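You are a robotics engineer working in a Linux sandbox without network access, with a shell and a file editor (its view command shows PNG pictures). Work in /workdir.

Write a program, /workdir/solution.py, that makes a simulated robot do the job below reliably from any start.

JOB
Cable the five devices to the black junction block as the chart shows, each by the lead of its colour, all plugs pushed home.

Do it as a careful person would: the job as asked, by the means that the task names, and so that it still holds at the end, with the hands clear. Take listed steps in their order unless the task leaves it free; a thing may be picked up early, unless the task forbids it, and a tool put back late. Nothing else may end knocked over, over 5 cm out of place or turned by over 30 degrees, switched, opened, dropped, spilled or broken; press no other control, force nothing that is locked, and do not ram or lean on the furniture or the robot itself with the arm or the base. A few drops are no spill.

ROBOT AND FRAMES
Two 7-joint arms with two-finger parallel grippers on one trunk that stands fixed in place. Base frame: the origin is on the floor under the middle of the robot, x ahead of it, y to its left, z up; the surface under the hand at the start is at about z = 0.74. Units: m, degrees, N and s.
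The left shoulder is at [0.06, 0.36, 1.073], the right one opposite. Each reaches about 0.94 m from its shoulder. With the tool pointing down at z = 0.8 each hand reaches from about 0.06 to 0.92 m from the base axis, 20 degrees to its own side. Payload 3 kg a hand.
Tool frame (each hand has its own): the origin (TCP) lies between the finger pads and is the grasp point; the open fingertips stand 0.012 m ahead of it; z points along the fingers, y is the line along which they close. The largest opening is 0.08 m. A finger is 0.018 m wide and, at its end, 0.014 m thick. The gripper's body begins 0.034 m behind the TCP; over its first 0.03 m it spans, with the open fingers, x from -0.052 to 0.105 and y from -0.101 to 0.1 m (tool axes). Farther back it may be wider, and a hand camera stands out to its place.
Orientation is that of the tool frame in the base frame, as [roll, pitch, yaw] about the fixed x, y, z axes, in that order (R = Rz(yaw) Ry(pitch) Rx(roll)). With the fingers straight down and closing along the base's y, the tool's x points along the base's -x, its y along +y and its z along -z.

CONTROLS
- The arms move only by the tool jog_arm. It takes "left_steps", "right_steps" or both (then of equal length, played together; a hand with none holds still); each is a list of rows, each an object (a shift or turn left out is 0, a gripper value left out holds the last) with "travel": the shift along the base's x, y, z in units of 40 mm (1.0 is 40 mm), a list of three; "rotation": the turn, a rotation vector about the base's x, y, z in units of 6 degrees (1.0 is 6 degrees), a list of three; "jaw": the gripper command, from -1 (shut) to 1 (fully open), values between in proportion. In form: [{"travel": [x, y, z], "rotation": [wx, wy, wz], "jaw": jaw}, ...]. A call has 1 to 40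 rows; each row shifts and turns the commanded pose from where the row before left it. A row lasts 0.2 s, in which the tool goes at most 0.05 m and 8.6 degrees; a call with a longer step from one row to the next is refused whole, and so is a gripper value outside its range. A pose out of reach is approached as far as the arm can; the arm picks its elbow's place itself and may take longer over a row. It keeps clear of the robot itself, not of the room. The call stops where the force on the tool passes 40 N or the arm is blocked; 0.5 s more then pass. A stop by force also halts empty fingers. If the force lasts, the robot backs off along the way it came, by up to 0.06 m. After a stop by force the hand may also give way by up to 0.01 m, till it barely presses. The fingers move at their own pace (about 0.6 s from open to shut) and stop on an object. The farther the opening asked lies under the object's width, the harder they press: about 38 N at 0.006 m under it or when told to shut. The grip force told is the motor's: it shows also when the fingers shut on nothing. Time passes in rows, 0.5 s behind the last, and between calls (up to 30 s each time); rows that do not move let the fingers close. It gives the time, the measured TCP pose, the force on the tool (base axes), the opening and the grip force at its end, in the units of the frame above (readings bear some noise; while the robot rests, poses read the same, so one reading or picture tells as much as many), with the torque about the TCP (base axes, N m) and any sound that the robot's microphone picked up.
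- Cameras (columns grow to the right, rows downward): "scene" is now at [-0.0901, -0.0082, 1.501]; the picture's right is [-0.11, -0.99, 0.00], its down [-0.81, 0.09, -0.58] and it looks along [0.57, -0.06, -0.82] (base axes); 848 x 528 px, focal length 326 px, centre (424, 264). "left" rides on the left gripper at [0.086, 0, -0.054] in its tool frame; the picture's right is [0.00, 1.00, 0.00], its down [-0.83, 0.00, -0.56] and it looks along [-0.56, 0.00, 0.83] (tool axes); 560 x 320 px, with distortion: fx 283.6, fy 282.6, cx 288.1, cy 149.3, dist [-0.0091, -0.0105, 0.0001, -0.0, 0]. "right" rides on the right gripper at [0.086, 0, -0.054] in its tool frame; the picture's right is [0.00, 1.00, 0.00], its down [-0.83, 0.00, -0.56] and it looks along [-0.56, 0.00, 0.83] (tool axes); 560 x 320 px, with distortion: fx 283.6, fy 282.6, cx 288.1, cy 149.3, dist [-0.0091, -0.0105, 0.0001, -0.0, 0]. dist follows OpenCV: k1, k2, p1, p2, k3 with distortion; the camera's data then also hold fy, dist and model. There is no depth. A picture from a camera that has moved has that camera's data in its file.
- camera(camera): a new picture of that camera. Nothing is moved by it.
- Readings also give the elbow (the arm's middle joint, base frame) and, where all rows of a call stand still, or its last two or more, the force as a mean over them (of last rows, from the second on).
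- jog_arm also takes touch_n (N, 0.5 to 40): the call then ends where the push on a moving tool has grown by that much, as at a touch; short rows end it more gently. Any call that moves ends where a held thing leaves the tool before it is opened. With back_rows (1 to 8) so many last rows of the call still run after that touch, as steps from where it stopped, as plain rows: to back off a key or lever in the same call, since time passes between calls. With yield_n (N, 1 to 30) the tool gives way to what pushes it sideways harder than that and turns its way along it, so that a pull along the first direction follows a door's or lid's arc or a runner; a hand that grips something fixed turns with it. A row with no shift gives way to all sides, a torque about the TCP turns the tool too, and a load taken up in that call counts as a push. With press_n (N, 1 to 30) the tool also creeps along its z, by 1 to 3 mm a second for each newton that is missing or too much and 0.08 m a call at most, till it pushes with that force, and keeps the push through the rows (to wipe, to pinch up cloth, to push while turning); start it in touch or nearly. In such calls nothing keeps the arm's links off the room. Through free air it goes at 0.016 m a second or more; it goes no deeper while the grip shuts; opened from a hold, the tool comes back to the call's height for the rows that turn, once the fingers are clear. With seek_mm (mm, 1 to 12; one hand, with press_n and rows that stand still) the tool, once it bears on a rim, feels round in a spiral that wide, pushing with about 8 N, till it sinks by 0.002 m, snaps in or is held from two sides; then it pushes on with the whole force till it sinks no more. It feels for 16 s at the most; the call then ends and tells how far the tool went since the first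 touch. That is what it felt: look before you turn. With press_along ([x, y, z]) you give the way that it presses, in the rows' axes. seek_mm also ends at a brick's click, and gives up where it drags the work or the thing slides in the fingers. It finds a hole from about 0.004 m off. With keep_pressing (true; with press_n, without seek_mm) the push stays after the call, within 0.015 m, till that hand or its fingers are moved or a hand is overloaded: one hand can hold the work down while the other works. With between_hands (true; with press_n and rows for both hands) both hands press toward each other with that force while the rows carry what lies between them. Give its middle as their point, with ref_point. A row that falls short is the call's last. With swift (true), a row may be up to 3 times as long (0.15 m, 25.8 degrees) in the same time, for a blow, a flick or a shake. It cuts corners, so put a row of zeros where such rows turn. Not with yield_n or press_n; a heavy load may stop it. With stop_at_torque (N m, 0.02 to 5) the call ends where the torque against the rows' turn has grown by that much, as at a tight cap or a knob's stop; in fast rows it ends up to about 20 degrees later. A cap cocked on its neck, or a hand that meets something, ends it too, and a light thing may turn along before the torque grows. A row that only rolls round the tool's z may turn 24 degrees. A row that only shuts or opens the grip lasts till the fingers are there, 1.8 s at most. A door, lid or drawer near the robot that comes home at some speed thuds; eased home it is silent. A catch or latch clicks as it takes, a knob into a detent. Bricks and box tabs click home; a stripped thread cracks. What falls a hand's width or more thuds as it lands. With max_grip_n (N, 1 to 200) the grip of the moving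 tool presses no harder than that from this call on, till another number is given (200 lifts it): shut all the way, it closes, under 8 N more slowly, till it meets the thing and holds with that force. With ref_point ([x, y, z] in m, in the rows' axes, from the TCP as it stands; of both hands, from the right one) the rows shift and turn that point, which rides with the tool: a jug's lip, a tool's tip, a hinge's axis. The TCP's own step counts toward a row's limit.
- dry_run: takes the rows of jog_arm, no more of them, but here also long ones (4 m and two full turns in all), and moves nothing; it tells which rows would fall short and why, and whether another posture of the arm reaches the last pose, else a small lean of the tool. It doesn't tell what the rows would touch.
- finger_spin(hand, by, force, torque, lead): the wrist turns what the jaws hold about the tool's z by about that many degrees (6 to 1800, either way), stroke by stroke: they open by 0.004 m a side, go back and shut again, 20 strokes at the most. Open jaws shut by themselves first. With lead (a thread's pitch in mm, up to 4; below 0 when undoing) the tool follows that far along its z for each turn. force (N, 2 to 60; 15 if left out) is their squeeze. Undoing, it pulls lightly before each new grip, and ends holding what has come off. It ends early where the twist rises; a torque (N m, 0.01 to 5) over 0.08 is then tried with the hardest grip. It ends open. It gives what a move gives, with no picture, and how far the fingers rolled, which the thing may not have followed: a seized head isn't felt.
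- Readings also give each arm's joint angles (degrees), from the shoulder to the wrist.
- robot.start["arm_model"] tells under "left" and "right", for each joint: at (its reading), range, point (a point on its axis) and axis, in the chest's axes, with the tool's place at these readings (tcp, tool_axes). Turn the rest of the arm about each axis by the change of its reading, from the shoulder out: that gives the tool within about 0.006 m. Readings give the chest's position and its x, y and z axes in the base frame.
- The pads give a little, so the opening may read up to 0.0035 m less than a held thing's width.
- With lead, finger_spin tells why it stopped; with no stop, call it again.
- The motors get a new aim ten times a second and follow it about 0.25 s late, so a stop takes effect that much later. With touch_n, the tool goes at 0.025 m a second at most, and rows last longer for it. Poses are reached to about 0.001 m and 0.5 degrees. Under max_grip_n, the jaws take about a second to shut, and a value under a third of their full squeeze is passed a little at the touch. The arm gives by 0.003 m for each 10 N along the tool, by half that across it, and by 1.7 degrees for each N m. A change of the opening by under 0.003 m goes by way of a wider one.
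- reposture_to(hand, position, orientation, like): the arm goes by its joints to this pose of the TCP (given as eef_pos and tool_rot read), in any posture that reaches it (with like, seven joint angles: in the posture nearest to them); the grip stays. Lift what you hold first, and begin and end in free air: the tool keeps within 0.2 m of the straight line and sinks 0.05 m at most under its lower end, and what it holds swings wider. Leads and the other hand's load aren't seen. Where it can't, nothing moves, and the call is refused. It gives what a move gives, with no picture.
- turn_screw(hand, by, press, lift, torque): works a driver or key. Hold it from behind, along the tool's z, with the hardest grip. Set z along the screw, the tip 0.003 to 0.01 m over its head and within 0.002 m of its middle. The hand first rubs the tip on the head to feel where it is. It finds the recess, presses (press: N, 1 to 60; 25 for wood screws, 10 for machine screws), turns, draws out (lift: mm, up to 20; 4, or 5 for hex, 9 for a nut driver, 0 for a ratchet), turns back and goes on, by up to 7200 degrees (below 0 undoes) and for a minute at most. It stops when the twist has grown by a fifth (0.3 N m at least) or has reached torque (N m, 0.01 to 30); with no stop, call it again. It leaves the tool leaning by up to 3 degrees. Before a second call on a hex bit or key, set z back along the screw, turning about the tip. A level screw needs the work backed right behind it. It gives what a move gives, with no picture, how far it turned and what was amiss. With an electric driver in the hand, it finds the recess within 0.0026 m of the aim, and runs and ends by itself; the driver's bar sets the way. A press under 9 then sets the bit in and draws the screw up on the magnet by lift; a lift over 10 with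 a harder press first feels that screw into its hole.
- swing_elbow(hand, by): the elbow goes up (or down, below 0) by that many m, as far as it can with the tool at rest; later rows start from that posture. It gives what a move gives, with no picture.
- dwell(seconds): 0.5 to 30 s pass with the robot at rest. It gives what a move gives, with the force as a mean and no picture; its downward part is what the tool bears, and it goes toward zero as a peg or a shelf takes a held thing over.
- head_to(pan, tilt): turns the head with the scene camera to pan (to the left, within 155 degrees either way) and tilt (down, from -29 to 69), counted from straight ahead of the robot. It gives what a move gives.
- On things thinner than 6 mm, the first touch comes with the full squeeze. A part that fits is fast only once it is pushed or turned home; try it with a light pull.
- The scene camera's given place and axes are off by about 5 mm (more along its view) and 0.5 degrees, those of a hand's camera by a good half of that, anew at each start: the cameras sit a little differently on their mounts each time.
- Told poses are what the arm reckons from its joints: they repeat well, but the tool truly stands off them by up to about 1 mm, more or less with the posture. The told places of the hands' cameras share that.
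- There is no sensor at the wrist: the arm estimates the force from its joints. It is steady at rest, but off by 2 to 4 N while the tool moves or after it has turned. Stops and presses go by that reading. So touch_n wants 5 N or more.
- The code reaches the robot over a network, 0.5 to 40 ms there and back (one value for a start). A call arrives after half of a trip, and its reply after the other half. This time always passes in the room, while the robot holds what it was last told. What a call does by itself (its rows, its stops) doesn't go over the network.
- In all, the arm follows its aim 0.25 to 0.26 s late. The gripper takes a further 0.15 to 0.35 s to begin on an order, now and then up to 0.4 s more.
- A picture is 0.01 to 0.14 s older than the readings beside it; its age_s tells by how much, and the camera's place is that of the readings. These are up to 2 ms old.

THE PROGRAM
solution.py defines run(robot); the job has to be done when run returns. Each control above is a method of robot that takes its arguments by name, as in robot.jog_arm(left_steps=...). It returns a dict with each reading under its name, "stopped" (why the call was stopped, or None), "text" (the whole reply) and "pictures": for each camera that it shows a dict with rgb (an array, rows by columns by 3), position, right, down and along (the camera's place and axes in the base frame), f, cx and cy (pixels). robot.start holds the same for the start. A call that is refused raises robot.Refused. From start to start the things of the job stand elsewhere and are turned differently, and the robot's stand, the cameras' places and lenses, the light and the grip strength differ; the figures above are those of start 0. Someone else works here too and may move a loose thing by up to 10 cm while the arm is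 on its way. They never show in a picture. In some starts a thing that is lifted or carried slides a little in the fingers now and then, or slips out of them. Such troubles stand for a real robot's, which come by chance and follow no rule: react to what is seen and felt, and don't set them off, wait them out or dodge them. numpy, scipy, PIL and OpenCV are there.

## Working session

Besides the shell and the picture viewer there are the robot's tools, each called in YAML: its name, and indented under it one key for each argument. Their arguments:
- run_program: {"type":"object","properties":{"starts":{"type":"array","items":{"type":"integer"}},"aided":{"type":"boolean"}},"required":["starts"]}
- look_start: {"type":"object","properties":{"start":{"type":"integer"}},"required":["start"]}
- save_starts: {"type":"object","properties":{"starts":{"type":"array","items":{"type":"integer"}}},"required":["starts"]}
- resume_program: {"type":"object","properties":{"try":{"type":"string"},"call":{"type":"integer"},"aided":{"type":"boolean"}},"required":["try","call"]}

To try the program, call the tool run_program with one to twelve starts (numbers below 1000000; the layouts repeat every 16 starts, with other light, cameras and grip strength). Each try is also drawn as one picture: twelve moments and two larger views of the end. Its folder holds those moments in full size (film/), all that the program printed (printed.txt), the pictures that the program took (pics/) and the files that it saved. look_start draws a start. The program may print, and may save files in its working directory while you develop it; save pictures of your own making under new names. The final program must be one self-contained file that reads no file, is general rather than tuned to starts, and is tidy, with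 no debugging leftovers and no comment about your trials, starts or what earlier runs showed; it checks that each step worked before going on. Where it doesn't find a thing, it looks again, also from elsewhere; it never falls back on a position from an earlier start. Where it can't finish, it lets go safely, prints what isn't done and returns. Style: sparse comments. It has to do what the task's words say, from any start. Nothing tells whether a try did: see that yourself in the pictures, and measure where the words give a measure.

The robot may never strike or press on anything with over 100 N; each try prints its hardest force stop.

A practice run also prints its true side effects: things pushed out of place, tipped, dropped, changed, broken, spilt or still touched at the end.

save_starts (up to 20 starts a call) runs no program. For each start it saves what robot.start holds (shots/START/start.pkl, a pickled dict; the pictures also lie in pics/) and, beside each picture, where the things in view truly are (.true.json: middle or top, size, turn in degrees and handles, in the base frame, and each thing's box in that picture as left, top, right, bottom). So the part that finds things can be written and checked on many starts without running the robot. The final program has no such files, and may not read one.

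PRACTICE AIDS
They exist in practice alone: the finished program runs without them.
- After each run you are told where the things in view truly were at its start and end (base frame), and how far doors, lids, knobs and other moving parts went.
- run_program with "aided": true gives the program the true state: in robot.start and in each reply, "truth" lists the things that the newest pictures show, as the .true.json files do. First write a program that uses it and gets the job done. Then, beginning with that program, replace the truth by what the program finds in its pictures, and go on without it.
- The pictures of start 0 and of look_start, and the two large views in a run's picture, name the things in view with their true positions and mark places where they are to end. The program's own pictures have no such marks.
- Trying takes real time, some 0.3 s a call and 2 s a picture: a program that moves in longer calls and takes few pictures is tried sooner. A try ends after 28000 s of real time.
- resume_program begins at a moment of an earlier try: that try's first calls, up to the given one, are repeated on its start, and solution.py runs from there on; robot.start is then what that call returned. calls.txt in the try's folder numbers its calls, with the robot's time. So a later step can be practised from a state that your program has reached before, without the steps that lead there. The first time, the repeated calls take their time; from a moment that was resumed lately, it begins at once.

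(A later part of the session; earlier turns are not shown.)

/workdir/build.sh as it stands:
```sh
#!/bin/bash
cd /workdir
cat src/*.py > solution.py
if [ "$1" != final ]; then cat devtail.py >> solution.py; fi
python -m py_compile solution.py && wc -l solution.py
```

run_program:
  starts: [48,49,55,61,67,62,53,63,54,57,58,56]

```text
start 48: the program ran to its end; ended at 455 s after 272 calls; force stops 0; side effects: none; picture: runs/030_start48/film.png
truly, at the start (base frame, m): orange lead middle [0.429, 0.075, 0.743]; orange plug middle [0.422, 0.347, 0.747], turned -179.0 degrees; orange plug middle [0.435, -0.197, 0.747], turned -179.0 degrees; green lead middle [0.309, -0.09, 0.743]; green plug middle [0.297, 0.182, 0.747], turned -177.0 degrees; green plug middle [0.322, -0.361, 0.747], turned -177.0 degrees; purple lead middle [0.377, 0.017, 0.743]; purple plug middle [0.376, 0.289, 0.747], turned -180.0 degrees; purple plug middle [0.379, -0.255, 0.747], turned -180.0 degrees; yellow lead middle [0.485, 0.113, 0.743]; yellow plug middle [0.495, 0.384, 0.747], turned 178.0 degrees; yellow plug middle [0.474, -0.159, 0.747], turned 178.0 degrees; black lead middle [0.34, 0.029, 0.743]; black plug middle [0.341, 0.301, 0.747], turned 180.0 degrees; black plug middle [0.34, -0.243, 0.747], turned 180.0 degrees; cabling chart middle [0.809, 0.095, 0.918], turned -83.0 degrees
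truly, at the end (base frame, m): orange lead middle [0.405, 0.271, 0.76]; orange plug middle [0.537, 0.4, 0.782], turned 90.0 degrees; orange plug middle [0.537, 0.146, 0.782], turned -90.0 degrees; green lead middle [0.403, 0.171, 0.76]; green plug middle [0.537, 0.29, 0.782], turned 90.0 degrees; green plug middle [0.537, 0.054, 0.782], turned -90.0 degrees; purple lead middle [0.409, 0.05, 0.759]; purple plug middle [0.537, 0.192, 0.782], turned 90.0 degrees; purple plug middle [0.537, -0.09, 0.782], turned -90.0 degrees; yellow lead middle [0.413, -0.055, 0.758]; yellow plug middle [0.537, 0.1, 0.782], turned 90.0 degrees; yellow plug middle [0.537, -0.2, 0.782], turned -90.0 degrees; black lead middle [0.416, -0.149, 0.761]; black plug middle [0.537, 0.008, 0.782], turned 90.0 degrees; black plug middle [0.537, -0.31, 0.782], turned -90.0 degrees

start 49: the program ran to its end; ended at 582 s after 429 calls; force stops 0; side effects: none; picture: runs/030_start49/film.png
truly, at the start (base frame, m): orange lead middle [0.493, 0.146, 0.747]; orange plug middle [0.46, 0.416, 0.747], turned 5.0 degrees; orange plug middle [0.536, -0.122, 0.747], turned 3.0 degrees; green lead middle [0.289, 0.031, 0.743]; green plug middle [0.297, 0.303, 0.747], turned 178.0 degrees; green plug middle [0.28, -0.241, 0.747], turned 178.0 degrees; purple lead middle [0.372, -0.024, 0.743]; purple plug middle [0.384, 0.248, 0.747], turned 177.0 degrees; purple plug middle [0.36, -0.296, 0.747], turned 177.0 degrees; yellow lead middle [0.488, 0.039, 0.743]; yellow plug middle [0.443, 0.304, 0.748], turned -155.0 degrees; yellow plug middle [0.514, -0.232, 0.747], turned -173.0 degrees; black lead middle [0.366, 0.162, 0.743]; black plug middle [0.39, 0.433, 0.747],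 turned 175.0 degrees; black plug middle [0.343, -0.109, 0.747], turned 175.0 degrees; cabling chart middle [0.833, 0.157, 0.918], turned -90.0 degrees
truly, at the end (base frame, m): orange lead middle [0.405, 0.276, 0.763]; orange plug middle [0.537, 0.4, 0.782], turned -90.0 degrees; orange plug middle [0.537, 0.146, 0.782], turned 89.0 degrees; green lead middle [0.403, 0.175, 0.762]; green plug middle [0.537, 0.29, 0.782], turned 90.0 degrees; green plug middle [0.537, 0.054, 0.782], turned -91.0 degrees; purple lead middle [0.409, 0.053, 0.761]; purple plug middle [0.537, 0.192, 0.782], turned 90.0 degrees; purple plug middle [0.537, -0.09, 0.781], turned -90.0 degrees; yellow lead middle [0.414, -0.056, 0.758]; yellow plug middle [0.537, 0.1, 0.782], turned 90.0 degrees; yellow plug middle [0.537, -0.2, 0.782], turned -90.0 degrees; black lead middle [0.417, -0.151, 0.759]; black plug middle [0.537, 0.008, 0.781], turned 89.0 degrees; black plug middle [0.537, -0.31, 0.782], turned -90.0 degrees

start 55: the program ran to its end; ended at 428 s after 275 calls; force stops 0; side effects: none; picture: runs/030_start55/film.png
truly, at the start (base frame, m): orange lead middle [0.445, 0.068, 0.743]; orange plug middle [0.448, 0.34, 0.747], turned 179.0 degrees; orange plug middle [0.441, -0.204, 0.747], turned 179.0 degrees; green lead middle [0.291, -0.063, 0.743]; green plug middle [0.295, 0.209, 0.747], turned 179.0 degrees; green plug middle [0.288, -0.335, 0.747], turned 179.0 degrees; purple lead middle [0.389, -0.14, 0.743]; purple plug middle [0.365, 0.131, 0.747], turned -175.0 degrees; purple plug middle [0.412, -0.411, 0.747], turned -175.0 degrees; yellow lead middle [0.503, -0.15, 0.743]; yellow plug middle [0.513, 0.122, 0.747], turned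 178.0 degrees; yellow plug middle [0.493, -0.422, 0.747], turned 178.0 degrees; black lead middle [0.348, 0.094, 0.743]; black plug middle [0.368, 0.365, 0.747], turned 176.0 degrees; black plug middle [0.327, -0.177, 0.747], turned 176.0 degrees; cabling chart middle [0.806, -0.113, 0.918], turned -93.0 degrees
truly, at the end (base frame, m): orange lead middle [0.405, 0.171, 0.759]; orange plug middle [0.537, 0.3, 0.782], turned 90.0 degrees; orange plug middle [0.537, 0.046, 0.782], turned -90.0 degrees; green lead middle [0.403, 0.07, 0.761]; green plug middle [0.537, 0.19, 0.782], turned 90.0 degrees; green plug middle [0.537, -0.046, 0.782], turned -90.0 degrees; purple lead middle [0.409, -0.05, 0.759]; purple plug middle [0.537, 0.092, 0.782], turned 90.0 degrees; purple plug middle [0.537, -0.19, 0.781], turned -90.0 degrees; yellow lead middle [0.413, -0.155, 0.758]; yellow plug middle [0.537, 0.0, 0.782], turned 90.0 degrees; yellow plug middle [0.537, -0.3, 0.782], turned -90.0 degrees; black lead middle [0.416, -0.25, 0.759]; black plug middle [0.537, -0.092, 0.782], turned 90.0 degrees; black plug middle [0.537, -0.41, 0.782], turned -90.0 degrees

start 61: the program ran to its end; ended at 490 s after 279 calls; force stops 0; side effects: none; picture: runs/030_start61/film.png
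truly, at the start (base frame, m): orange lead middle [0.463, -0.017, 0.743]; orange plug middle [0.454, 0.255, 0.747], turned -179.0 degrees; orange plug middle [0.481, -0.289, 0.747], turned -175.0 degrees; green lead middle [0.359, -0.201, 0.743]; green plug middle [0.357, 0.071, 0.747], turned -179.0 degrees; green plug middle [0.362, -0.473, 0.747], turned -179.0 degrees; purple lead middle [0.544, -0.021, 0.743]; purple plug middle [0.5, 0.245, 0.747], turned -177.0 degrees; purple plug middle [0.568, -0.288, 0.747], turned 175.0 degrees; yellow lead middle [0.53, -0.176, 0.744]; yellow plug middle [0.548, 0.094, 0.747], turned -178.0 degrees; yellow plug middle [0.523, -0.446, 0.747], turned -177.0 degrees; black lead middle [0.437, -0.191, 0.743]; black plug middle [0.405, 0.079, 0.747], turned -173.0 degrees; black plug middle [0.475, -0.461, 0.747], turned -171.0 degrees; cabling chart middle [0.83, -0.036, 0.918], turned -90.0 degrees
truly, at the end (base frame, m): orange lead middle [0.455, 0.121, 0.76]; orange plug middle [0.587, 0.25, 0.782], turned 90.0 degrees; orange plug middle [0.587, -0.004, 0.782], turned -90.0 degrees; green lead middle [0.452, 0.022, 0.759]; green plug middle [0.587, 0.14, 0.781], turned 89.0 degrees; green plug middle [0.586, -0.096, 0.781], turned -90.0 degrees; purple lead middle [0.46, -0.098, 0.759]; purple plug middle [0.587, 0.042, 0.782], turned 90.0 degrees; purple plug middle [0.587, -0.24, 0.782], turned -90.0 degrees; yellow lead middle [0.463, -0.206, 0.757]; yellow plug middle [0.587, -0.05, 0.782], turned 90.0 degrees; yellow plug middle [0.587, -0.35, 0.782], turned -90.0 degrees; black lead middle [0.466, -0.3, 0.76]; black plug middle [0.587, -0.142, 0.782], turned 90.0 degrees; black plug middle [0.587, -0.46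, 0.782], turned -90.0 degrees

start 67: the program ran to its end; ended at 533 s after 322 calls; force stops 0; side effects: none; picture: runs/030_start67/film.png
truly, at the start (base frame, m): orange lead middle [0.464, 0.106, 0.745]; orange plug middle [0.498, 0.373, 0.748], turned 171.0 degrees; orange plug middle [0.502, -0.155, 0.748], turned -155.0 degrees; green lead middle [0.335, -0.075, 0.743]; green plug middle [0.313, 0.196, 0.747], turned -175.0 degrees; green plug middle [0.358, -0.346, 0.747], turned -175.0 degrees; purple lead middle [0.463, -0.046, 0.743]; purple plug middle [0.515, 0.221, 0.748], turned 169.0 degrees; purple plug middle [0.411, -0.313, 0.748], turned 168.0 degrees; yellow lead middle [0.47, 0.011, 0.745]; yellow plug middle [0.452, 0.281, 0.748], turned -179.0 degrees; yellow plug middle [0.526, -0.254, 0.747], turned -161.0 degrees; black lead middle [0.363, 0.125, 0.745]; black plug middle [0.322, 0.394, 0.747], turned -175.0 degrees; black plug middle [0.429, -0.138, 0.747], turned -166.0 degrees; cabling chart middle [0.813, -0.038, 0.918], turned -99.0 degrees
truly, at the end (base frame, m): orange lead middle [0.406, 0.272, 0.758]; orange plug middle [0.537, 0.4, 0.782], turned 90.0 degrees; orange plug middle [0.537, 0.146, 0.782], turned -90.0 degrees; green lead middle [0.403, 0.171, 0.761]; green plug middle [0.537, 0.29, 0.782], turned 90.0 degrees; green plug middle [0.537, 0.054, 0.782], turned -90.0 degrees; purple lead middle [0.41, 0.052, 0.759]; purple plug middle [0.537, 0.192, 0.783], turned 90.0 degrees; purple plug middle [0.537, -0.09, 0.782], turned -90.0 degrees; yellow lead middle [0.413, -0.049, 0.759]; yellow plug middle [0.537, 0.1, 0.783], turned 90.0 degrees; yellow plug middle [0.537, -0.2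, 0.782], turned -90.0 degrees; black lead middle [0.417, -0.15, 0.759]; black plug middle [0.537, 0.008, 0.782], turned 90.0 degrees; black plug middle [0.537, -0.31, 0.782], turned -90.0 degrees

start 62: the program ran to its end; ended at 495 s after 292 calls; force stops 1, the hardest at 40 N; side effects: none; picture: runs/030_start62/film.png
truly, at the start (base frame, m): orange lead middle [0.487, -0.09, 0.744]; orange plug middle [0.501, 0.181, 0.748], turned 177.0 degrees; orange plug middle [0.469, -0.362, 0.747], turned 177.0 degrees; green lead middle [0.287, -0.022, 0.743]; green plug middle [0.294, 0.25, 0.747], turned 179.0 degrees; green plug middle [0.281, -0.294, 0.747], turned 179.0 degrees; purple lead middle [0.5, 0.095, 0.743]; purple plug middle [0.471, 0.365, 0.747], turned -172.0 degrees; purple plug middle [0.527, -0.175, 0.747], turned -174.0 degrees; yellow lead middle [0.438, 0.01, 0.743]; yellow plug middle [0.402, 0.275, 0.75], turned -161.0 degrees; yellow plug middle [0.419, -0.26, 0.747], turned 174.0 degrees; black lead middle [0.368, 0.133, 0.743]; black plug middle [0.408, 0.402, 0.747], turned 171.0 degrees; black plug middle [0.328, -0.136, 0.747], turned 172.0 degrees; cabling chart middle [0.823, 0.069, 0.918], turned -108.0 degrees
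truly, at the end (base frame, m): orange lead middle [0.405, 0.222, 0.759]; orange plug middle [0.537, 0.35, 0.782], turned 90.0 degrees; orange plug middle [0.537, 0.096, 0.782], turned -90.0 degrees; green lead middle [0.403, 0.12, 0.761]; green plug middle [0.537, 0.24, 0.782], turned 91.0 degrees; green plug middle [0.537, 0.004, 0.782], turned -90.0 degrees; purple lead middle [0.409, 0.002, 0.759]; purple plug middle [0.537, 0.141, 0.782], turned 91.0 degrees; purple plug middle [0.537, -0.14, 0.781], turned -89.0 degrees; yellow lead middle [0.413, -0.104, 0.757]; yellow plug middle [0.537, 0.05, 0.782], turned 90.0 degrees; yellow plug middle [0.537, -0.25, 0.782], turned -89.0 degrees; black lead middle [0.417, -0.2, 0.759]; black plug middle [0.537, -0.042, 0.782], turned 90.0 degrees; black plug middle [0.537, -0.36, 0.782], turned -90.0 degrees

start 53: the program ran to its end; ended at 516 s after 302 calls; force stops 0; side effects: none; picture: runs/030_start53/film.png
truly, at the start (base frame, m): orange lead middle [0.457, 0.09, 0.745]; orange plug middle [0.515, 0.348, 0.747], turned -174.0 degrees; orange plug middle [0.408, -0.169, 0.747], turned -174.0 degrees; green lead middle [0.281, 0.101, 0.743]; green plug middle [0.279, 0.373, 0.747], turned -180.0 degrees; green plug middle [0.283, -0.171, 0.747], turned -180.0 degrees; purple lead middle [0.371, -0.019, 0.743]; purple plug middle [0.361, 0.253, 0.747], turned -178.0 degrees; purple plug middle [0.381, -0.291, 0.747], turned -178.0 degrees; yellow lead middle [0.454, 0.114, 0.743]; yellow plug middle [0.409, 0.369, 0.747], turned 166.0 degrees; yellow plug middle [0.509, -0.141, 0.747], turned 173.0 degrees; black lead middle [0.335, 0.062, 0.743]; black plug middle [0.323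, 0.334, 0.747], turned -178.0 degrees; black plug middle [0.346, -0.21, 0.747], turned -178.0 degrees; cabling chart middle [0.802, 0.029, 0.918], turned -100.0 degrees
truly, at the end (base frame, m): orange lead middle [0.405, 0.27, 0.76]; orange plug middle [0.537, 0.4, 0.783], turned 91.0 degrees; orange plug middle [0.537, 0.146, 0.782], turned -90.0 degrees; green lead middle [0.403, 0.172, 0.761]; green plug middle [0.537, 0.29, 0.782], turned 90.0 degrees; green plug middle [0.537, 0.054, 0.782], turned -90.0 degrees; purple lead middle [0.409, 0.051, 0.758]; purple plug middle [0.537, 0.192, 0.782], turned 91.0 degrees; purple plug middle [0.537, -0.09, 0.781], turned -90.0 degrees; yellow lead middle [0.413, -0.058, 0.756]; yellow plug middle [0.537, 0.099, 0.781], turned 91.0 degrees; yellow plug middle [0.537, -0.2, 0.781], turned -89.0 degrees; black lead middle [0.417, -0.15, 0.76]; black plug middle [0.537, 0.008, 0.782], turned 90.0 degrees; black plug middle [0.537, -0.31, 0.782], turned -90.0 degrees

start 63: the program ran to its end; ended at 665 s after 418 calls; force stops 0; side effects: none; picture: runs/030_start63/film.png
truly, at the start (base frame, m): orange lead middle [0.423, -0.01, 0.743]; orange plug middle [0.421, 0.262, 0.747], turned -180.0 degrees; orange plug middle [0.425, -0.282, 0.747], turned -180.0 degrees; green lead middle [0.282, 0.031, 0.743]; green plug middle [0.283, 0.304, 0.747], turned 180.0 degrees; green plug middle [0.282, -0.241, 0.747], turned 180.0 degrees; purple lead middle [0.492, -0.088, 0.743]; purple plug middle [0.482, 0.184, 0.747], turned -175.0 degrees; purple plug middle [0.486, -0.36, 0.747], turned 178.0 degrees; yellow lead middle [0.516, 0.061, 0.743]; yellow plug middle [0.506, 0.331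, 0.747], turned 179.0 degrees; yellow plug middle [0.511, -0.208, 0.747], turned 172.0 degrees; black lead middle [0.347, -0.064, 0.743]; black plug middle [0.352, 0.208, 0.747], turned 179.0 degrees; black plug middle [0.342, -0.335, 0.747], turned 179.0 degrees; cabling chart middle [0.754, -0.071, 0.918], turned -89.0 degrees
truly, at the end (base frame, m): orange lead middle [0.405, 0.221, 0.76]; orange plug middle [0.537, 0.35, 0.782], turned 90.0 degrees; orange plug middle [0.537, 0.096, 0.782], turned -90.0 degrees; green lead middle [0.403, 0.12, 0.761]; green plug middle [0.537, 0.24, 0.782], turned 90.0 degrees; green plug middle [0.537, 0.004, 0.782], turned -90.0 degrees; purple lead middle [0.409, -0.002, 0.758]; purple plug middle [0.537, 0.141, 0.782], turned 91.0 degrees; purple plug middle [0.537, -0.14, 0.782], turned -90.0 degrees; yellow lead middle [0.413, -0.104, 0.758]; yellow plug middle [0.537, 0.05, 0.782], turned 90.0 degrees; yellow plug middle [0.537, -0.25, 0.782], turned -90.0 degrees; black lead middle [0.416, -0.2, 0.76]; black plug middle [0.537, -0.042, 0.782], turned 91.0 degrees; black plug middle [0.537, -0.36, 0.782], turned -90.0 degrees

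start 54: the program ran to its end; ended at 565 s after 332 calls; force stops 0; side effects: none; picture: runs/030_start54/film.png
truly, at the start (base frame, m): orange lead middle [0.515, -0.053, 0.743]; orange plug middle [0.5, 0.219, 0.747], turned 178.0 degrees; orange plug middle [0.528, -0.325, 0.747], turned 179.0 degrees; green lead middle [0.368, -0.156, 0.743]; green plug middle [0.302, 0.106, 0.747], turned -176.0 degrees; green plug middle [0.43, -0.419, 0.747], turned -168.0 degrees; purple lead middle [0.497, -0.201, 0.744]; purple plug middle [0.53, 0.068, 0.747], turned 164.0 degrees; purple plug middle [0.492, -0.473, 0.747], turned 180.0 degrees; yellow lead middle [0.467, -0.115, 0.743]; yellow plug middle [0.46, 0.157, 0.747], turned -178.0 degrees; yellow plug middle [0.475, -0.387, 0.747], turned -178.0 degrees; black lead middle [0.351, 0.029, 0.745]; black plug middle [0.335, 0.299, 0.747], turned -177.0 degrees; black plug middle [0.323, -0.239, 0.747], turned 170.0 degrees; cabling chart middle [0.772, -0.145, 0.918], turned -94.0 degrees
truly, at the end (base frame, m): orange lead middle [0.405, 0.12, 0.759]; orange plug middle [0.537, 0.25, 0.782], turned 91.0 degrees; orange plug middle [0.537, -0.004, 0.782], turned -90.0 degrees; green lead middle [0.403, 0.02, 0.761]; green plug middle [0.537, 0.14, 0.782], turned 90.0 degrees; green plug middle [0.537, -0.096, 0.782], turned -90.0 degrees; purple lead middle [0.409, -0.1, 0.759]; purple plug middle [0.537, 0.042, 0.782], turned 90.0 degrees; purple plug middle [0.537, -0.24, 0.781], turned -90.0 degrees; yellow lead middle [0.413, -0.204, 0.757]; yellow plug middle [0.537, -0.05, 0.781], turned 90.0 degrees; yellow plug middle [0.537, -0.35, 0.782], turned -90.0 degrees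; black lead middle [0.416, -0.301, 0.759]; black plug middle [0.537, -0.142, 0.782], turned 91.0 degrees; black plug middle [0.537, -0.46, 0.782], turned -90.0 degrees

start 57: the program ran to its end; ended at 969 s after 549 calls; force stops 1, the hardest at 40 N; side effects: none; picture: runs/030_start57/film.png
truly, at the start (base frame, m): orange lead middle [0.487, 0.094, 0.744]; orange plug middle [0.466, 0.359, 0.747], turned 171.0 degrees; orange plug middle [0.524, -0.17, 0.747], turned 177.0 degrees; green lead middle [0.297, -0.105, 0.743]; green plug middle [0.276, 0.16, 0.747], turned 170.0 degrees; green plug middle [0.346, -0.37, 0.747], turned -179.0 degrees; purple lead middle [0.408, 0.048, 0.743]; purple plug middle [0.422, 0.32, 0.747], turned 177.0 degrees; purple plug middle [0.394, -0.223, 0.747], turned 177.0 degrees; yellow lead middle [0.491, -0.111, 0.743]; yellow plug middle [0.517, 0.159, 0.747], turned 176.0 degrees; yellow plug middle [0.475, -0.382, 0.747], turned 176.0 degrees; black lead middle [0.323, 0.01, 0.744]; black plug middle [0.299, 0.281, 0.747], turned -174.0 degrees; black plug middle [0.317, -0.261, 0.748], turned 170.0 degrees; cabling chart middle [0.829, 0.131, 0.918], turned -111.0 degrees
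truly, at the end (base frame, m): orange lead middle [0.405, 0.225, 0.759]; orange plug middle [0.537, 0.35, 0.782], turned 90.0 degrees; orange plug middle [0.537, 0.096, 0.782], turned -90.0 degrees; green lead middle [0.403, 0.124, 0.761]; green plug middle [0.537, 0.24, 0.782], turned 90.0 degrees; green plug middle [0.537, 0.004, 0.782], turned -90.0 degrees; purple lead middle [0.411, 0.001, 0.76]; purple plug middle [0.537, 0.142, 0.782], turned 90.0 degrees; purple plug middle [0.537, -0.14, 0.783], turned -91.0 degrees; yellow lead middle [0.413, -0.103, 0.759]; yellow plug middle [0.537, 0.05, 0.782], turned 90.0 degrees; yellow plug middle [0.537, -0.25, 0.782], turned -90.0 degrees; black lead middle [0.421, -0.193, 0.757]; black plug middle [0.537, -0.042, 0.781], turned 91.0 degrees; black plug middle [0.537, -0.36, 0.782], turned -90.0 degrees

start 58: the program ran to its end; ended at 612 s after 431 calls; force stops 0; side effects: none; picture: runs/030_start58/film.png
truly, at the start (base frame, m): orange lead middle [0.501, -0.045, 0.746]; orange plug middle [0.509, 0.228, 0.747], turned 176.0 degrees; orange plug middle [0.502, -0.317, 0.747], turned -179.0 degrees; green lead middle [0.305, 0.048, 0.743]; green plug middle [0.303, 0.32, 0.747], turned -180.0 degrees; green plug middle [0.307, -0.224, 0.747], turned -180.0 degrees; purple lead middle [0.375, -0.008, 0.743]; purple plug middle [0.396, 0.263, 0.747], turned 176.0 degrees; purple plug middle [0.354, -0.279, 0.747], turned 176.0 degrees; yellow lead middle [0.507, 0.059, 0.743]; yellow plug middle [0.527, 0.329, 0.747], turned 180.0 degrees; yellow plug middle [0.481, -0.211, 0.747], turned 178.0 degrees; black lead middle [0.414, 0.101, 0.743]; black plug middle [0.426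, 0.373, 0.747], turned 178.0 degrees; black plug middle [0.403, -0.171, 0.747], turned 178.0 degrees; cabling chart middle [0.836, 0.113, 0.918], turned -79.0 degrees
truly, at the end (base frame, m): orange lead middle [0.405, 0.272, 0.758]; orange plug middle [0.537, 0.4, 0.782], turned 90.0 degrees; orange plug middle [0.537, 0.146, 0.782], turned -90.0 degrees; green lead middle [0.403, 0.175, 0.761]; green plug middle [0.537, 0.29, 0.782], turned 90.0 degrees; green plug middle [0.537, 0.054, 0.782], turned -90.0 degrees; purple lead middle [0.409, 0.052, 0.761]; purple plug middle [0.537, 0.192, 0.782], turned 90.0 degrees; purple plug middle [0.537, -0.09, 0.782], turned -90.0 degrees; yellow lead middle [0.413, -0.051, 0.758]; yellow plug middle [0.537, 0.1, 0.782], turned 91.0 degrees; yellow plug middle [0.537, -0.2, 0.782], turned -90.0 degrees; black lead middle [0.417, -0.152, 0.759]; black plug middle [0.537, 0.008, 0.782], turned 91.0 degrees; black plug middle [0.537, -0.31, 0.782], turned -89.0 degrees

start 56: the program ran to its end; ended at 526 s after 324 calls; force stops 1, the hardest at 40 N; side effects: none; picture: runs/030_start56/film.png
truly, at the start (base frame, m): orange lead middle [0.471, 0.007, 0.744]; orange plug middle [0.451, 0.277, 0.747], turned -178.0 degrees; orange plug middle [0.475, -0.265, 0.747], turned 180.0 degrees; green lead middle [0.297, -0.179, 0.743]; green plug middle [0.279, 0.093, 0.747], turned -176.0 degrees; green plug middle [0.315, -0.45, 0.747], turned -176.0 degrees; purple lead middle [0.344, -0.149, 0.743]; purple plug middle [0.318, 0.122, 0.747], turned -174.0 degrees; purple plug middle [0.371, -0.42, 0.747], turned -174.0 degrees; yellow lead middle [0.524, 0.012, 0.743]; yellow plug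 middle [0.517, 0.284, 0.747], turned -179.0 degrees; yellow plug middle [0.53, -0.26, 0.747], turned -179.0 degrees; black lead middle [0.457, -0.078, 0.743]; black plug middle [0.396, 0.184, 0.747], turned -171.0 degrees; black plug middle [0.519, -0.34, 0.747], turned -179.0 degrees; cabling chart middle [0.817, -0.09, 0.918], turned -99.0 degrees
truly, at the end (base frame, m): orange lead middle [0.405, 0.12, 0.761]; orange plug middle [0.537, 0.25, 0.782], turned 90.0 degrees; orange plug middle [0.537, -0.004, 0.782], turned -90.0 degrees; green lead middle [0.403, 0.021, 0.758]; green plug middle [0.537, 0.14, 0.782], turned 90.0 degrees; green plug middle [0.537, -0.096, 0.781], turned -90.0 degrees; purple lead middle [0.409, -0.097, 0.762]; purple plug middle [0.537, 0.042, 0.782], turned 90.0 degrees; purple plug middle [0.537, -0.24, 0.782], turned -90.0 degrees; yellow lead middle [0.414, -0.201, 0.757]; yellow plug middle [0.537, -0.05, 0.782], turned 90.0 degrees; yellow plug middle [0.537, -0.35, 0.782], turned -90.0 degrees; black lead middle [0.417, -0.3, 0.759]; black plug middle [0.537, -0.142, 0.782], turned 90.0 degrees; black plug middle [0.537, -0.46, 0.782], turned -90.0 degrees
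```

```bash
cd /workdir && cp -r src tmp/src_v30 && cp solution.py tmp/solution_v30.py && ls runs/030_start57 && for d in runs/030_start*; do echo $d "printed: $(cat $d/printed.txt | wc -c)"; done; head -c 1500 runs/030_start57/calls.txt; echo; tail -5 runs/030_start57/calls.txt | cut -c1-300
```

```text
calls.txt
film
film.png
pics
printed.txt
solution.py
runs/030_start48 printed: 0
runs/030_start49 printed: 0
runs/030_start53 printed: 0
runs/030_start54 printed: 0
runs/030_start55 printed: 0
runs/030_start56 printed: 0
runs/030_start57 printed: 0
runs/030_start58 printed: 0
runs/030_start61 printed: 0
runs/030_start62 printed: 0
runs/030_start63 printed: 0
runs/030_start67 printed: 0
1 3.3 s jog_arm
2 4.4 s head_to
3 4.5 s camera
4 8.7 s jog_arm
5 8.8 s camera
6 8.8 s camera
7 10.3 s jog_arm
8 10.3 s camera
9 10.4 s camera
10 12.4 s jog_arm
11 12.5 s camera
12 12.5 s camera
13 18.3 s jog_arm
14 18.3 s camera
15 18.4 s camera
16 24.2 s dry_run
17 27.4 s jog_arm
18 27.5 s camera
19 28.5 s dry_run
20 31.2 s jog_arm
21 32.5 s jog_arm
22 33.7 s jog_arm
23 37.2 s jog_arm
24 38.1 s jog_arm
25 39.3 s jog_arm
26 42.5 s jog_arm
27 42.5 s camera
28 42.6 s camera
29 48.3 s dry_run
30 48.3 s dry_run
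31 52.1 s jog_arm
32 52.1 s camera
33 52.9 s dry_run
34 54.3 s jog_arm
35 55.6 s jog_arm
36 56.6 s jog_arm
37 56.6 s camera
38 58.0 s dry_run
39 58.9 s jog_arm
40 60.3 s jog_arm
41 61.4 s jog_arm
42 65.0 s jog_arm
43 68.1 s jog_arm
44 71.0 s jog_arm
45 73.6 s jog_arm
46 77.6 s jog_arm
47 81.0 s reposture_to
48 83.4 s reposture_to
49 83.4 s camera
50 83.5 s camera
51 89.0 s dry_run
52 89.0 s dry_run
53 93.8 s jog_arm
54 93.8 s camera
55 94.5 s dry_run
56 95.6 s jog_arm
57 96.9 s jog_arm
58 98.1 s jog_arm
59 98.1 s camera
60 98.9 s dry_run
61 101.1 s jog_arm
62 102.4 s jog_arm
63 103.6 s jog_arm
64 106.0 s jog_arm
65 106.9 s jog_arm
66 107.9 s jog_arm
67 109.3 s jog_arm
68 113.2 s jog_arm
69 113.2 s camera
70 113.3 s camera
71 118.5 s dry_run
72 121.8 s jog_arm
73 121.9 s camera
74 122.4 s dry_run
75 123.9 s jog_arm
76 125.2 s jog_arm
77 126.3 s jog_arm
78 130.7 s jog_arm
79 132.0 s jog_arm
80 133.1 s jog_arm
81 137.0 s jog_arm
82 139.6 s reposture_to
83 139.6 s camera
84 13
545 963.9 s camera
546 966.0 s jog_arm
547 966.0 s camera
548 966.1 s camera
549 969.2 s jog_arm
```

View /workdir/runs/030_start57/film.png

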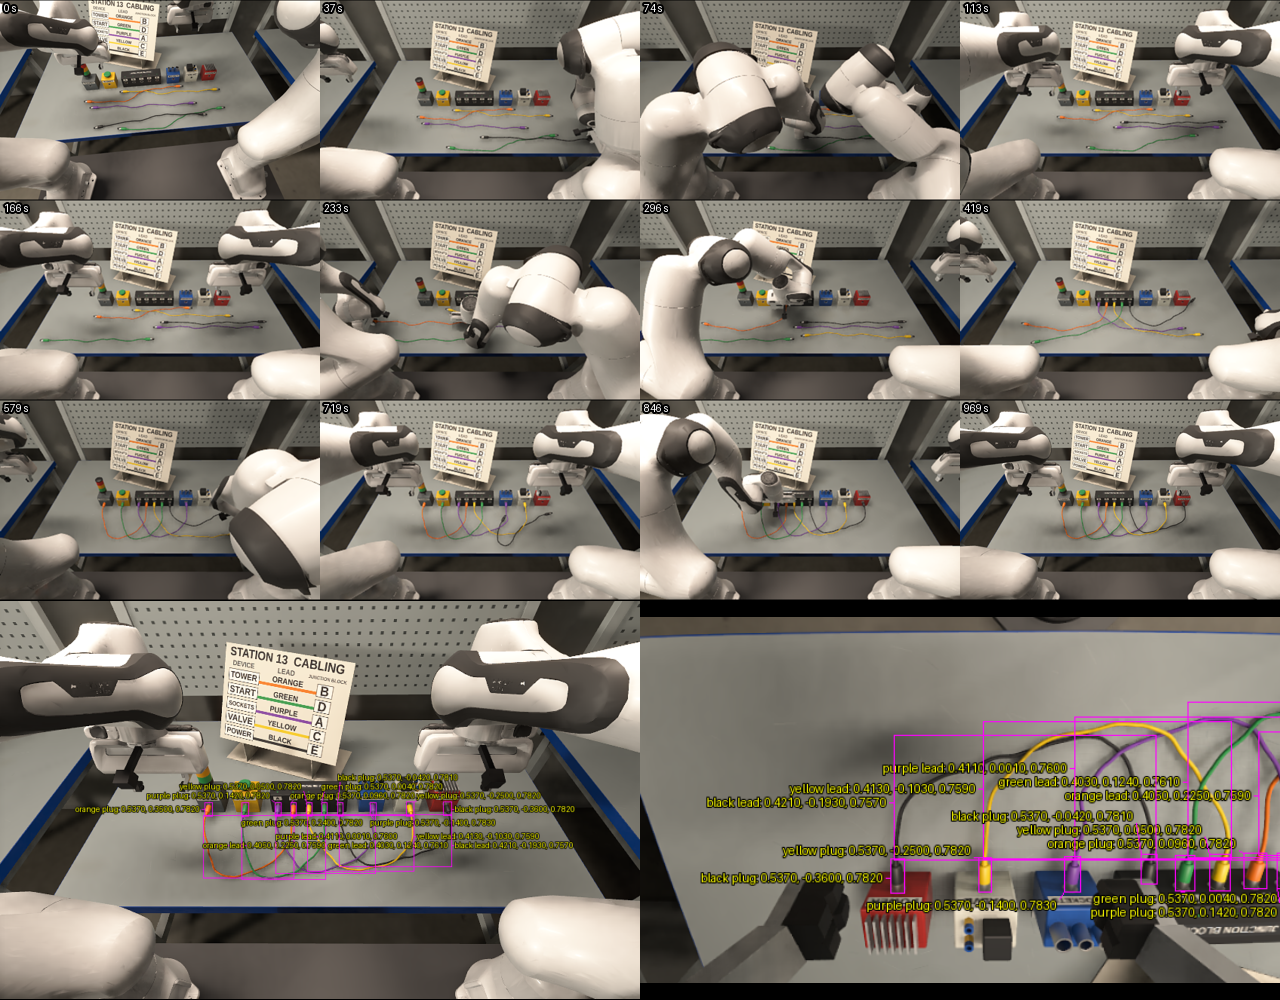

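```bash
cd /workdir && ./build.sh && cat lg2.sh
```

```text
1379 solution.py
#!/bin/bash
for s in "$@"; do ./lg.sh $s | sed 's/|spot d0\./→/g; s/ u0\./,/g; s/ u-0\./,-/g; s/|from \[.*//; s/|climbed [a-z]* \[[^]]*\] \[[^]]*\]//g' | grep -v "^ *~" | grep -v -E "^v[0-9]+ (\[cf[0-9]+\])?[lr] ..\([-0-9,]+\)>[-0-9]+ \(final[^)]*\) f\.[0-9]+ OK *$" | grep -v "check_row v[0-9]* \[\]" | grep -v '^$' | cut -c1-${W:-230}; done
```

run_program:
  starts: [57,62,56]

```text
start 57: the program ran to its end; ended at 663 s after 396 calls; force stops 0; side effects: none; picture: runs/031_start57/film.png
truly, at the start (base frame, m): orange lead middle [0.487, 0.094, 0.744]; orange plug middle [0.466, 0.359, 0.747], turned 171.0 degrees; orange plug middle [0.524, -0.17, 0.747], turned 177.0 degrees; green lead middle [0.297, -0.105, 0.743]; green plug middle [0.276, 0.16, 0.747], turned 170.0 degrees; green plug middle [0.346, -0.37, 0.747], turned -179.0 degrees; purple lead middle [0.408, 0.048, 0.743]; purple plug middle [0.422, 0.32, 0.747], turned 177.0 degrees; purple plug middle [0.394, -0.223, 0.747], turned 177.0 degrees; yellow lead middle [0.491, -0.111, 0.743]; yellow plug middle [0.517, 0.159, 0.747], turned 176.0 degrees; yellow plug middle [0.475, -0.382, 0.747], turned 176.0 degrees; black lead middle [0.323, 0.01, 0.744]; black plug middle [0.299, 0.281, 0.747], turned -174.0 degrees; black plug middle [0.317, -0.261, 0.748], turned 170.0 degrees; cabling chart middle [0.829, 0.131, 0.918], turned -111.0 degrees
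truly, at the end (base frame, m): orange lead middle [0.405, 0.221, 0.759]; orange plug middle [0.537, 0.35, 0.782], turned 90.0 degrees; orange plug middle [0.537, 0.096, 0.782], turned -90.0 degrees; green lead middle [0.403, 0.12, 0.761]; green plug middle [0.537, 0.24, 0.782], turned 90.0 degrees; green plug middle [0.537, 0.004, 0.782], turned -90.0 degrees; purple lead middle [0.409, 0.003, 0.758]; purple plug middle [0.537, 0.142, 0.782], turned 90.0 degrees; purple plug middle [0.537, -0.14, 0.781], turned -89.0 degrees; yellow lead middle [0.413, -0.109, 0.755]; yellow plug middle [0.536, 0.049, 0.781], turned 93.0 degrees; yellow plug middle [0.537, -0.25, 0.781], turned -90.0 degrees; black lead middle [0.417, -0.199, 0.758]; black plug middle [0.537, -0.042, 0.781], turned 90.0 degrees; black plug middle [0.537, -0.36, 0.782], turned -90.0 degrees
time 662.5 home 10 cpu 171

start 62: the program ran to its end; ended at 524 s after 303 calls; force stops 0; side effects: none; picture: runs/031_start62/film.png
truly, at the start (base frame, m): orange lead middle [0.487, -0.09, 0.744]; orange plug middle [0.501, 0.181, 0.748], turned 177.0 degrees; orange plug middle [0.469, -0.362, 0.747], turned 177.0 degrees; green lead middle [0.287, -0.022, 0.743]; green plug middle [0.294, 0.25, 0.747], turned 179.0 degrees; green plug middle [0.281, -0.294, 0.747], turned 179.0 degrees; purple lead middle [0.5, 0.095, 0.743]; purple plug middle [0.471, 0.365, 0.747], turned -172.0 degrees; purple plug middle [0.527, -0.175, 0.747], turned -174.0 degrees; yellow lead middle [0.438, 0.01, 0.743]; yellow plug middle [0.402, 0.275, 0.75], turned -161.0 degrees; yellow plug middle [0.419, -0.26, 0.747], turned 174.0 degrees; black lead middle [0.368, 0.133, 0.743]; black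 plug middle [0.408, 0.402, 0.747], turned 171.0 degrees; black plug middle [0.328, -0.136, 0.747], turned 172.0 degrees; cabling chart middle [0.823, 0.069, 0.918], turned -108.0 degrees
truly, at the end (base frame, m): orange lead middle [0.405, 0.22, 0.759]; orange plug middle [0.537, 0.35, 0.783], turned 90.0 degrees; orange plug middle [0.537, 0.096, 0.782], turned -90.0 degrees; green lead middle [0.403, 0.12, 0.761]; green plug middle [0.537, 0.24, 0.782], turned 90.0 degrees; green plug middle [0.537, 0.004, 0.782], turned -90.0 degrees; purple lead middle [0.41, 0.0, 0.758]; purple plug middle [0.537, 0.142, 0.782], turned 90.0 degrees; purple plug middle [0.537, -0.14, 0.781], turned -90.0 degrees; yellow lead middle [0.413, -0.099, 0.759]; yellow plug middle [0.537, 0.05, 0.783], turned 90.0 degrees; yellow plug middle [0.537, -0.25, 0.782], turned -90.0 degrees; black lead middle [0.417, -0.201, 0.759]; black plug middle [0.537, -0.042, 0.782], turned 90.0 degrees; black plug middle [0.537, -0.36, 0.782], turned -89.0 degrees
time 524.0 home 10 cpu 124

start 56: the program ran to its end; ended at 660 s after 367 calls; force stops 0; side effects: none; picture: runs/031_start56/film.png
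truly, at the start (base frame, m): orange lead middle [0.471, 0.007, 0.744]; orange plug middle [0.451, 0.277, 0.747], turned -178.0 degrees; orange plug middle [0.475, -0.265, 0.747], turned 180.0 degrees; green lead middle [0.297, -0.179, 0.743]; green plug middle [0.279, 0.093, 0.747], turned -176.0 degrees; green plug middle [0.315, -0.45, 0.747], turned -176.0 degrees; purple lead middle [0.344, -0.149, 0.743]; purple plug middle [0.318, 0.122, 0.747], turned -174.0 degrees; purple plug middle [0.371, -0.42, 0.747], turned -174.0 degrees; yellow lead middle [0.524, 0.012, 0.743]; yellow plug middle [0.517, 0.284, 0.747], turned -179.0 degrees; yellow plug middle [0.53, -0.26, 0.747], turned -179.0 degrees; black lead middle [0.457, -0.078, 0.743]; black plug middle [0.396, 0.184, 0.747], turned -171.0 degrees; black plug middle [0.519, -0.34, 0.747], turned -179.0 degrees; cabling chart middle [0.817, -0.09, 0.918], turned -99.0 degrees
truly, at the end (base frame, m): orange lead middle [0.405, 0.12, 0.761]; orange plug middle [0.537, 0.25, 0.783], turned 90.0 degrees; orange plug middle [0.537, -0.004, 0.782], turned -90.0 degrees; green lead middle [0.403, 0.019, 0.759]; green plug middle [0.537, 0.14, 0.782], turned 90.0 degrees; green plug middle [0.537, -0.096, 0.782], turned -90.0 degrees; purple lead middle [0.409, -0.1, 0.762]; purple plug middle [0.537, 0.042, 0.782], turned 90.0 degrees; purple plug middle [0.537, -0.24, 0.782], turned -90.0 degrees; yellow lead middle [0.413, -0.202, 0.757]; yellow plug middle [0.537, -0.05, 0.782], turned 90.0 degrees; yellow plug middle [0.537, -0.35, 0.782], turned -90.0 degrees; black lead middle [0.417, -0.298, 0.76]; black plug middle [0.537, -0.142, 0.782], turned 90.0 degrees; black plug middle [0.537, -0.46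, 0.782], turned -90.0 degrees
time 659.9 home 10 cpu 175
```

```bash
cd /workdir && ./build.sh final && cmp solution.py tmp/solution_v30.py && W=200 ./lg2.sh runs/031_start57 runs/031_start56 2>/dev/null | head -70; ls runs/030_start57/pics | head; ls runs/030_start57/pics | wc -l
```

```text
1312 solution.py
== runs/031_start57
== runs/031_start56
000_left.json
000_left.png
000_right.json
000_right.png
000_scene.json
000_scene.png
003_scene.json
003_scene.png
005_left.json
005_left.png
220
```

```bash
cd /workdir && cat lg.sh; W=200 ./lg2.sh 031_start57 031_start56 | head -70; ls runs/030_start57/pics | grep png | tr '\n' ' '
```

```text
#!/bin/bash
# lg.sh RUN : one line per action
python - "$@" <<'P'
import sys,re
for run in sys.argv[1:]:
    print('==',run); out=[]; cf=0
    for l in open(f'/workdir/runs/{run}/log.txt'):
        l=re.sub(r'\s+',' ',l.replace("'",'').replace('array','')).strip()
        m=re.match(r'T(\d+) survey v(\d+)',l)
        if m: out.append(f'\nv{m[2]}'); continue
        if l.startswith('cannot follow'): cf+=1; continue
        if l.startswith('choose'):
            m=re.match(r'choose \((\w+), (\w+), d(\S+) u(\S+), to (\S+), (.*)\)',l)
            out.append((f'[cf{cf}]' if cf else '')+(f'{m[1][0]} {m[2][:2]}({float(m[3])*1000:.0f},{float(m[4])*1000:.0f})>{float(m[5])*1000:.0f} {m[6].replace(", ",",")}' if m else 'NONE')); cf=0; continue
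        if l.startswith('close'):
            if 'None' in l: out.append('CLOSE-NONE')
            else:
                m=re.search(r'\]\), ([\d.]+), (\w+), (\S+),',l); out.append(f'{m[2][0]}{m[1][1:]}')
            continue
        if l.startswith('take True') or l.startswith('reposture') and 'True' in l or l.startswith('layout True'): continue
        if l.startswith('push True'): out.append('OK'); continue
        if l.startswith('put True'): out.append('put'); continue
        if re.match(r'move \[\w+\] \{step: 0.00[38], touch_n',l) or l.startswith('move [left, right] {} SHORT None None'): continue
        if l.startswith('~'): out.append('\n     '+l[:120]); continue
        out.append('|'+l[:125])
    print(' '.join(out))
P
== 031_start57
v9 r bl(237,-288)>-392 (side,-101,4,1.3) →235,-580 s.86 put 
v12 l pu(134,282)>110 (side,87,4,1.0) →155,-050 r pu(161,-250)>-173 (side,-94,4,1.0) →155,-580 s.86 s.83 put 
v16 r or(32,-197)>64 (corners,9,20,1.72) →125,050 l or(91,321)>318 (ends,-9,12,1.65) →125,580 c.92 e.88 put 
v20 l ye(38,122)>18 (corners,-17,20,1.71) →125,-050 r ye(79,-408)>-282 (ends,-4,12,1.63) →125,-580 c.89 |take False w 0.0 z0.7552 
v23 r bl(235,-578)>-392 (side,-90,4,1.24) →185,-580 l bl(225,-47)>-74 (side,91,4,1.0) →185,-050 s.88 s.87 put 
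v27 l gr(281,125)>208 (side,82,4,1.0) →235,580 s.83 put 
v30 l ye(19,106)>18 (ends,0,26,2.66) →125,-050 r ye(80,-422)>-282 (ends,-1,12,1.62) →125,-580 e.82 e.81 |move [left, right] {step: 0.03} SHORT None stopped in row 3 (left hand): the held thing left th
v34 r ye(80,-415)>-282 (corners,11,20,1.71) →125,-580 c.86 put 
v37 l ye(51,-50)>18 (ends,-11,12,1.99) →125,-050 r ye(123,-577)>-282 (side,-90,4,1.0) →125,-580 e.86 s.86 put 
v44 l pu(150,-5)>110 (side,89,4,1.28) s.85 put 
v53 r bl(187,-50)>-74 (ends,-1,12,1.62) e.83 put 
v62 [cf3]r pu(151,-330)>-173 (ends,6,12,1.64) e.87 put 
v74 [cf5]l gr(285,389)>208 (ends,13,-25,1.99) e.88 put 
== 031_start56
v9 l gr(275,144)>197 (side,93,4,1.0) →235,580 s.76 put 
v12 r gr(231,47)>-39 (side,-93,4,1.3) →195,050 l gr(237,579)>197 (side,90,4,1.24) →195,580 s.84 s.74 put 
v16 r pu(185,-356)>-184 (side,-85,4,1.0) →205,-580 s.9 put 
v19 r or(81,-202)>52 (ends,-1,12,1.62) →250,050 l or(104,328)>306 (side,93,4,1.0) →250,580 e.92 CLOSE-NONE 
v23 [cf2]r ye(25,-197)>-294 (corners,15,26,2.12) →155,-580 l ye(38,335)>6 (corners,-12,20,1.71) →155,-050 e.91 c.92 put   
v27 l or(102,330)>306 (ends,5,12,1.64) →250,580 r or(79,-201)>52 (ends,-2,12,1.63) →250,050 e.9 e.92 put 
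v31 r bl(36,-279)>-404 (corners,17,20,1.71) →180,-580 l bl(159,238)>-86 (side,96,4,1.0) →180,-050 c.89 s.83 put 
v35 r ye(144,-46)>6 (ends,-1,12,1.62) e.91 put 
v53 [cf1]r pu(176,-362)>-184 (corners,14,20,1.77) c.8 put  
v59 [cf1]l gr(257,360)>197 (ends,6,-25,1.97) e.89 |move [left] {} SHORT None None [(([0.298, 0.308, 0.839]), ([-48., -68., 89., 174., 86., 74., -35.]))] |move [left] {} SHORT None None [(([0.299, 0.30
v62 [cf3]l gr(257,359)>197 (ends,5,-25,2.77) e.88 |move [left] {} SHORT None None [(([0.298, 0.307, 0.839]), ([-48., -77., 92., 174., 90., 82., -35.]))] |move [left] {} SHORT None None [(([0.299, 0.30
000_left.png 000_right.png 000_scene.png 003_scene.png 005_left.png 006_right.png 009_left.png 010_right.png 012_left.png 013_right.png 016_left.png 017_right.png 021_right.png 033_left.png 034_right.png 039_left.png 045_right.png 061_left.png 062_right.png 067_right.png 073_left.png 086_left.png 087_right.png 091_left.png 103_left.png 104_right.png 109_right.png 117_left.png 118_right.png 123_right.png 137_left.png 138_right.png 141_left.png 152_left.png 153_right.png 157_right.png 163_left.png 175_left.png 176_right.png 181_left.png 186_right.png 199_left.png 200_right.png 204_left.png 218_left.png 219_right.png 223_right.png 236_left.png 237_right.png 240_left.png 251_left.png 252_right.png 255_left.png 267_left.png 268_right.png 271_right.png 283_left.png 284_right.png 294_left.png 295_right.png 304_left.png 305_right.png 314_left.png 315_right.png 318_left.png 329_left.png 330_right.png 334_left.png 344_left.png 345_right.png 355_left.png 356_right.png 364_left.png 365_right.png 369_right.png 379_left.png 380_right.png 384_right.png 395_left.png 396_right.png 398_left.png 399_right.png 410_left.png 411_right.png 423_left.png 424_right.png 435_left.png 436_right.png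 445_left.png 446_right.png 449_right.png 458_left.png 459_right.png 463_right.png 475_left.png 476_right.png 479_right.png 489_left.png 490_right.png 493_right.png 504_left.png 505_right.png 592_left.png 593_right.png 595_left.png 596_right.png 598_left.png 599_right.png 601_left.png 602_right.png 
```

```bash
cd /workdir && python - <<'E'
import cv2, numpy as np, glob, os
d='runs/030_start57/pics/'
names=sorted(os.path.basename(p) for p in glob.glob(d+'*_right.png'))
sur=[n for n in names if os.path.exists(d+'%03d_left.png'%(int(n[:3])-1)) and 170<int(n[:3])<506]
print(sur)
ims=[]
for n in sur:
    im=cv2.rotate(cv2.imread(d+n),cv2.ROTATE_180)[90:290,40:500]
    cv2.putText(im,n[:3],(4,195),0,0.6,(0,255,255),2); ims.append(im)
while len(ims)%4: ims.append(np.zeros_like(ims[0]))
cv2.imwrite('tmp/a.png',np.vstack([np.hstack(ims[i:i+4]) for i in range(0,len(ims),4)]))
E
```

```text
['176_right.png', '200_right.png', '219_right.png', '237_right.png', '252_right.png', '268_right.png', '284_right.png', '295_right.png', '305_right.png', '315_right.png', '330_right.png', '345_right.png', '356_right.png', '365_right.png', '380_right.png', '396_right.png', '399_right.png', '411_right.png', '424_right.png', '436_right.png', '446_right.png', '459_right.png', '476_right.png', '490_right.png', '505_right.png']
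```

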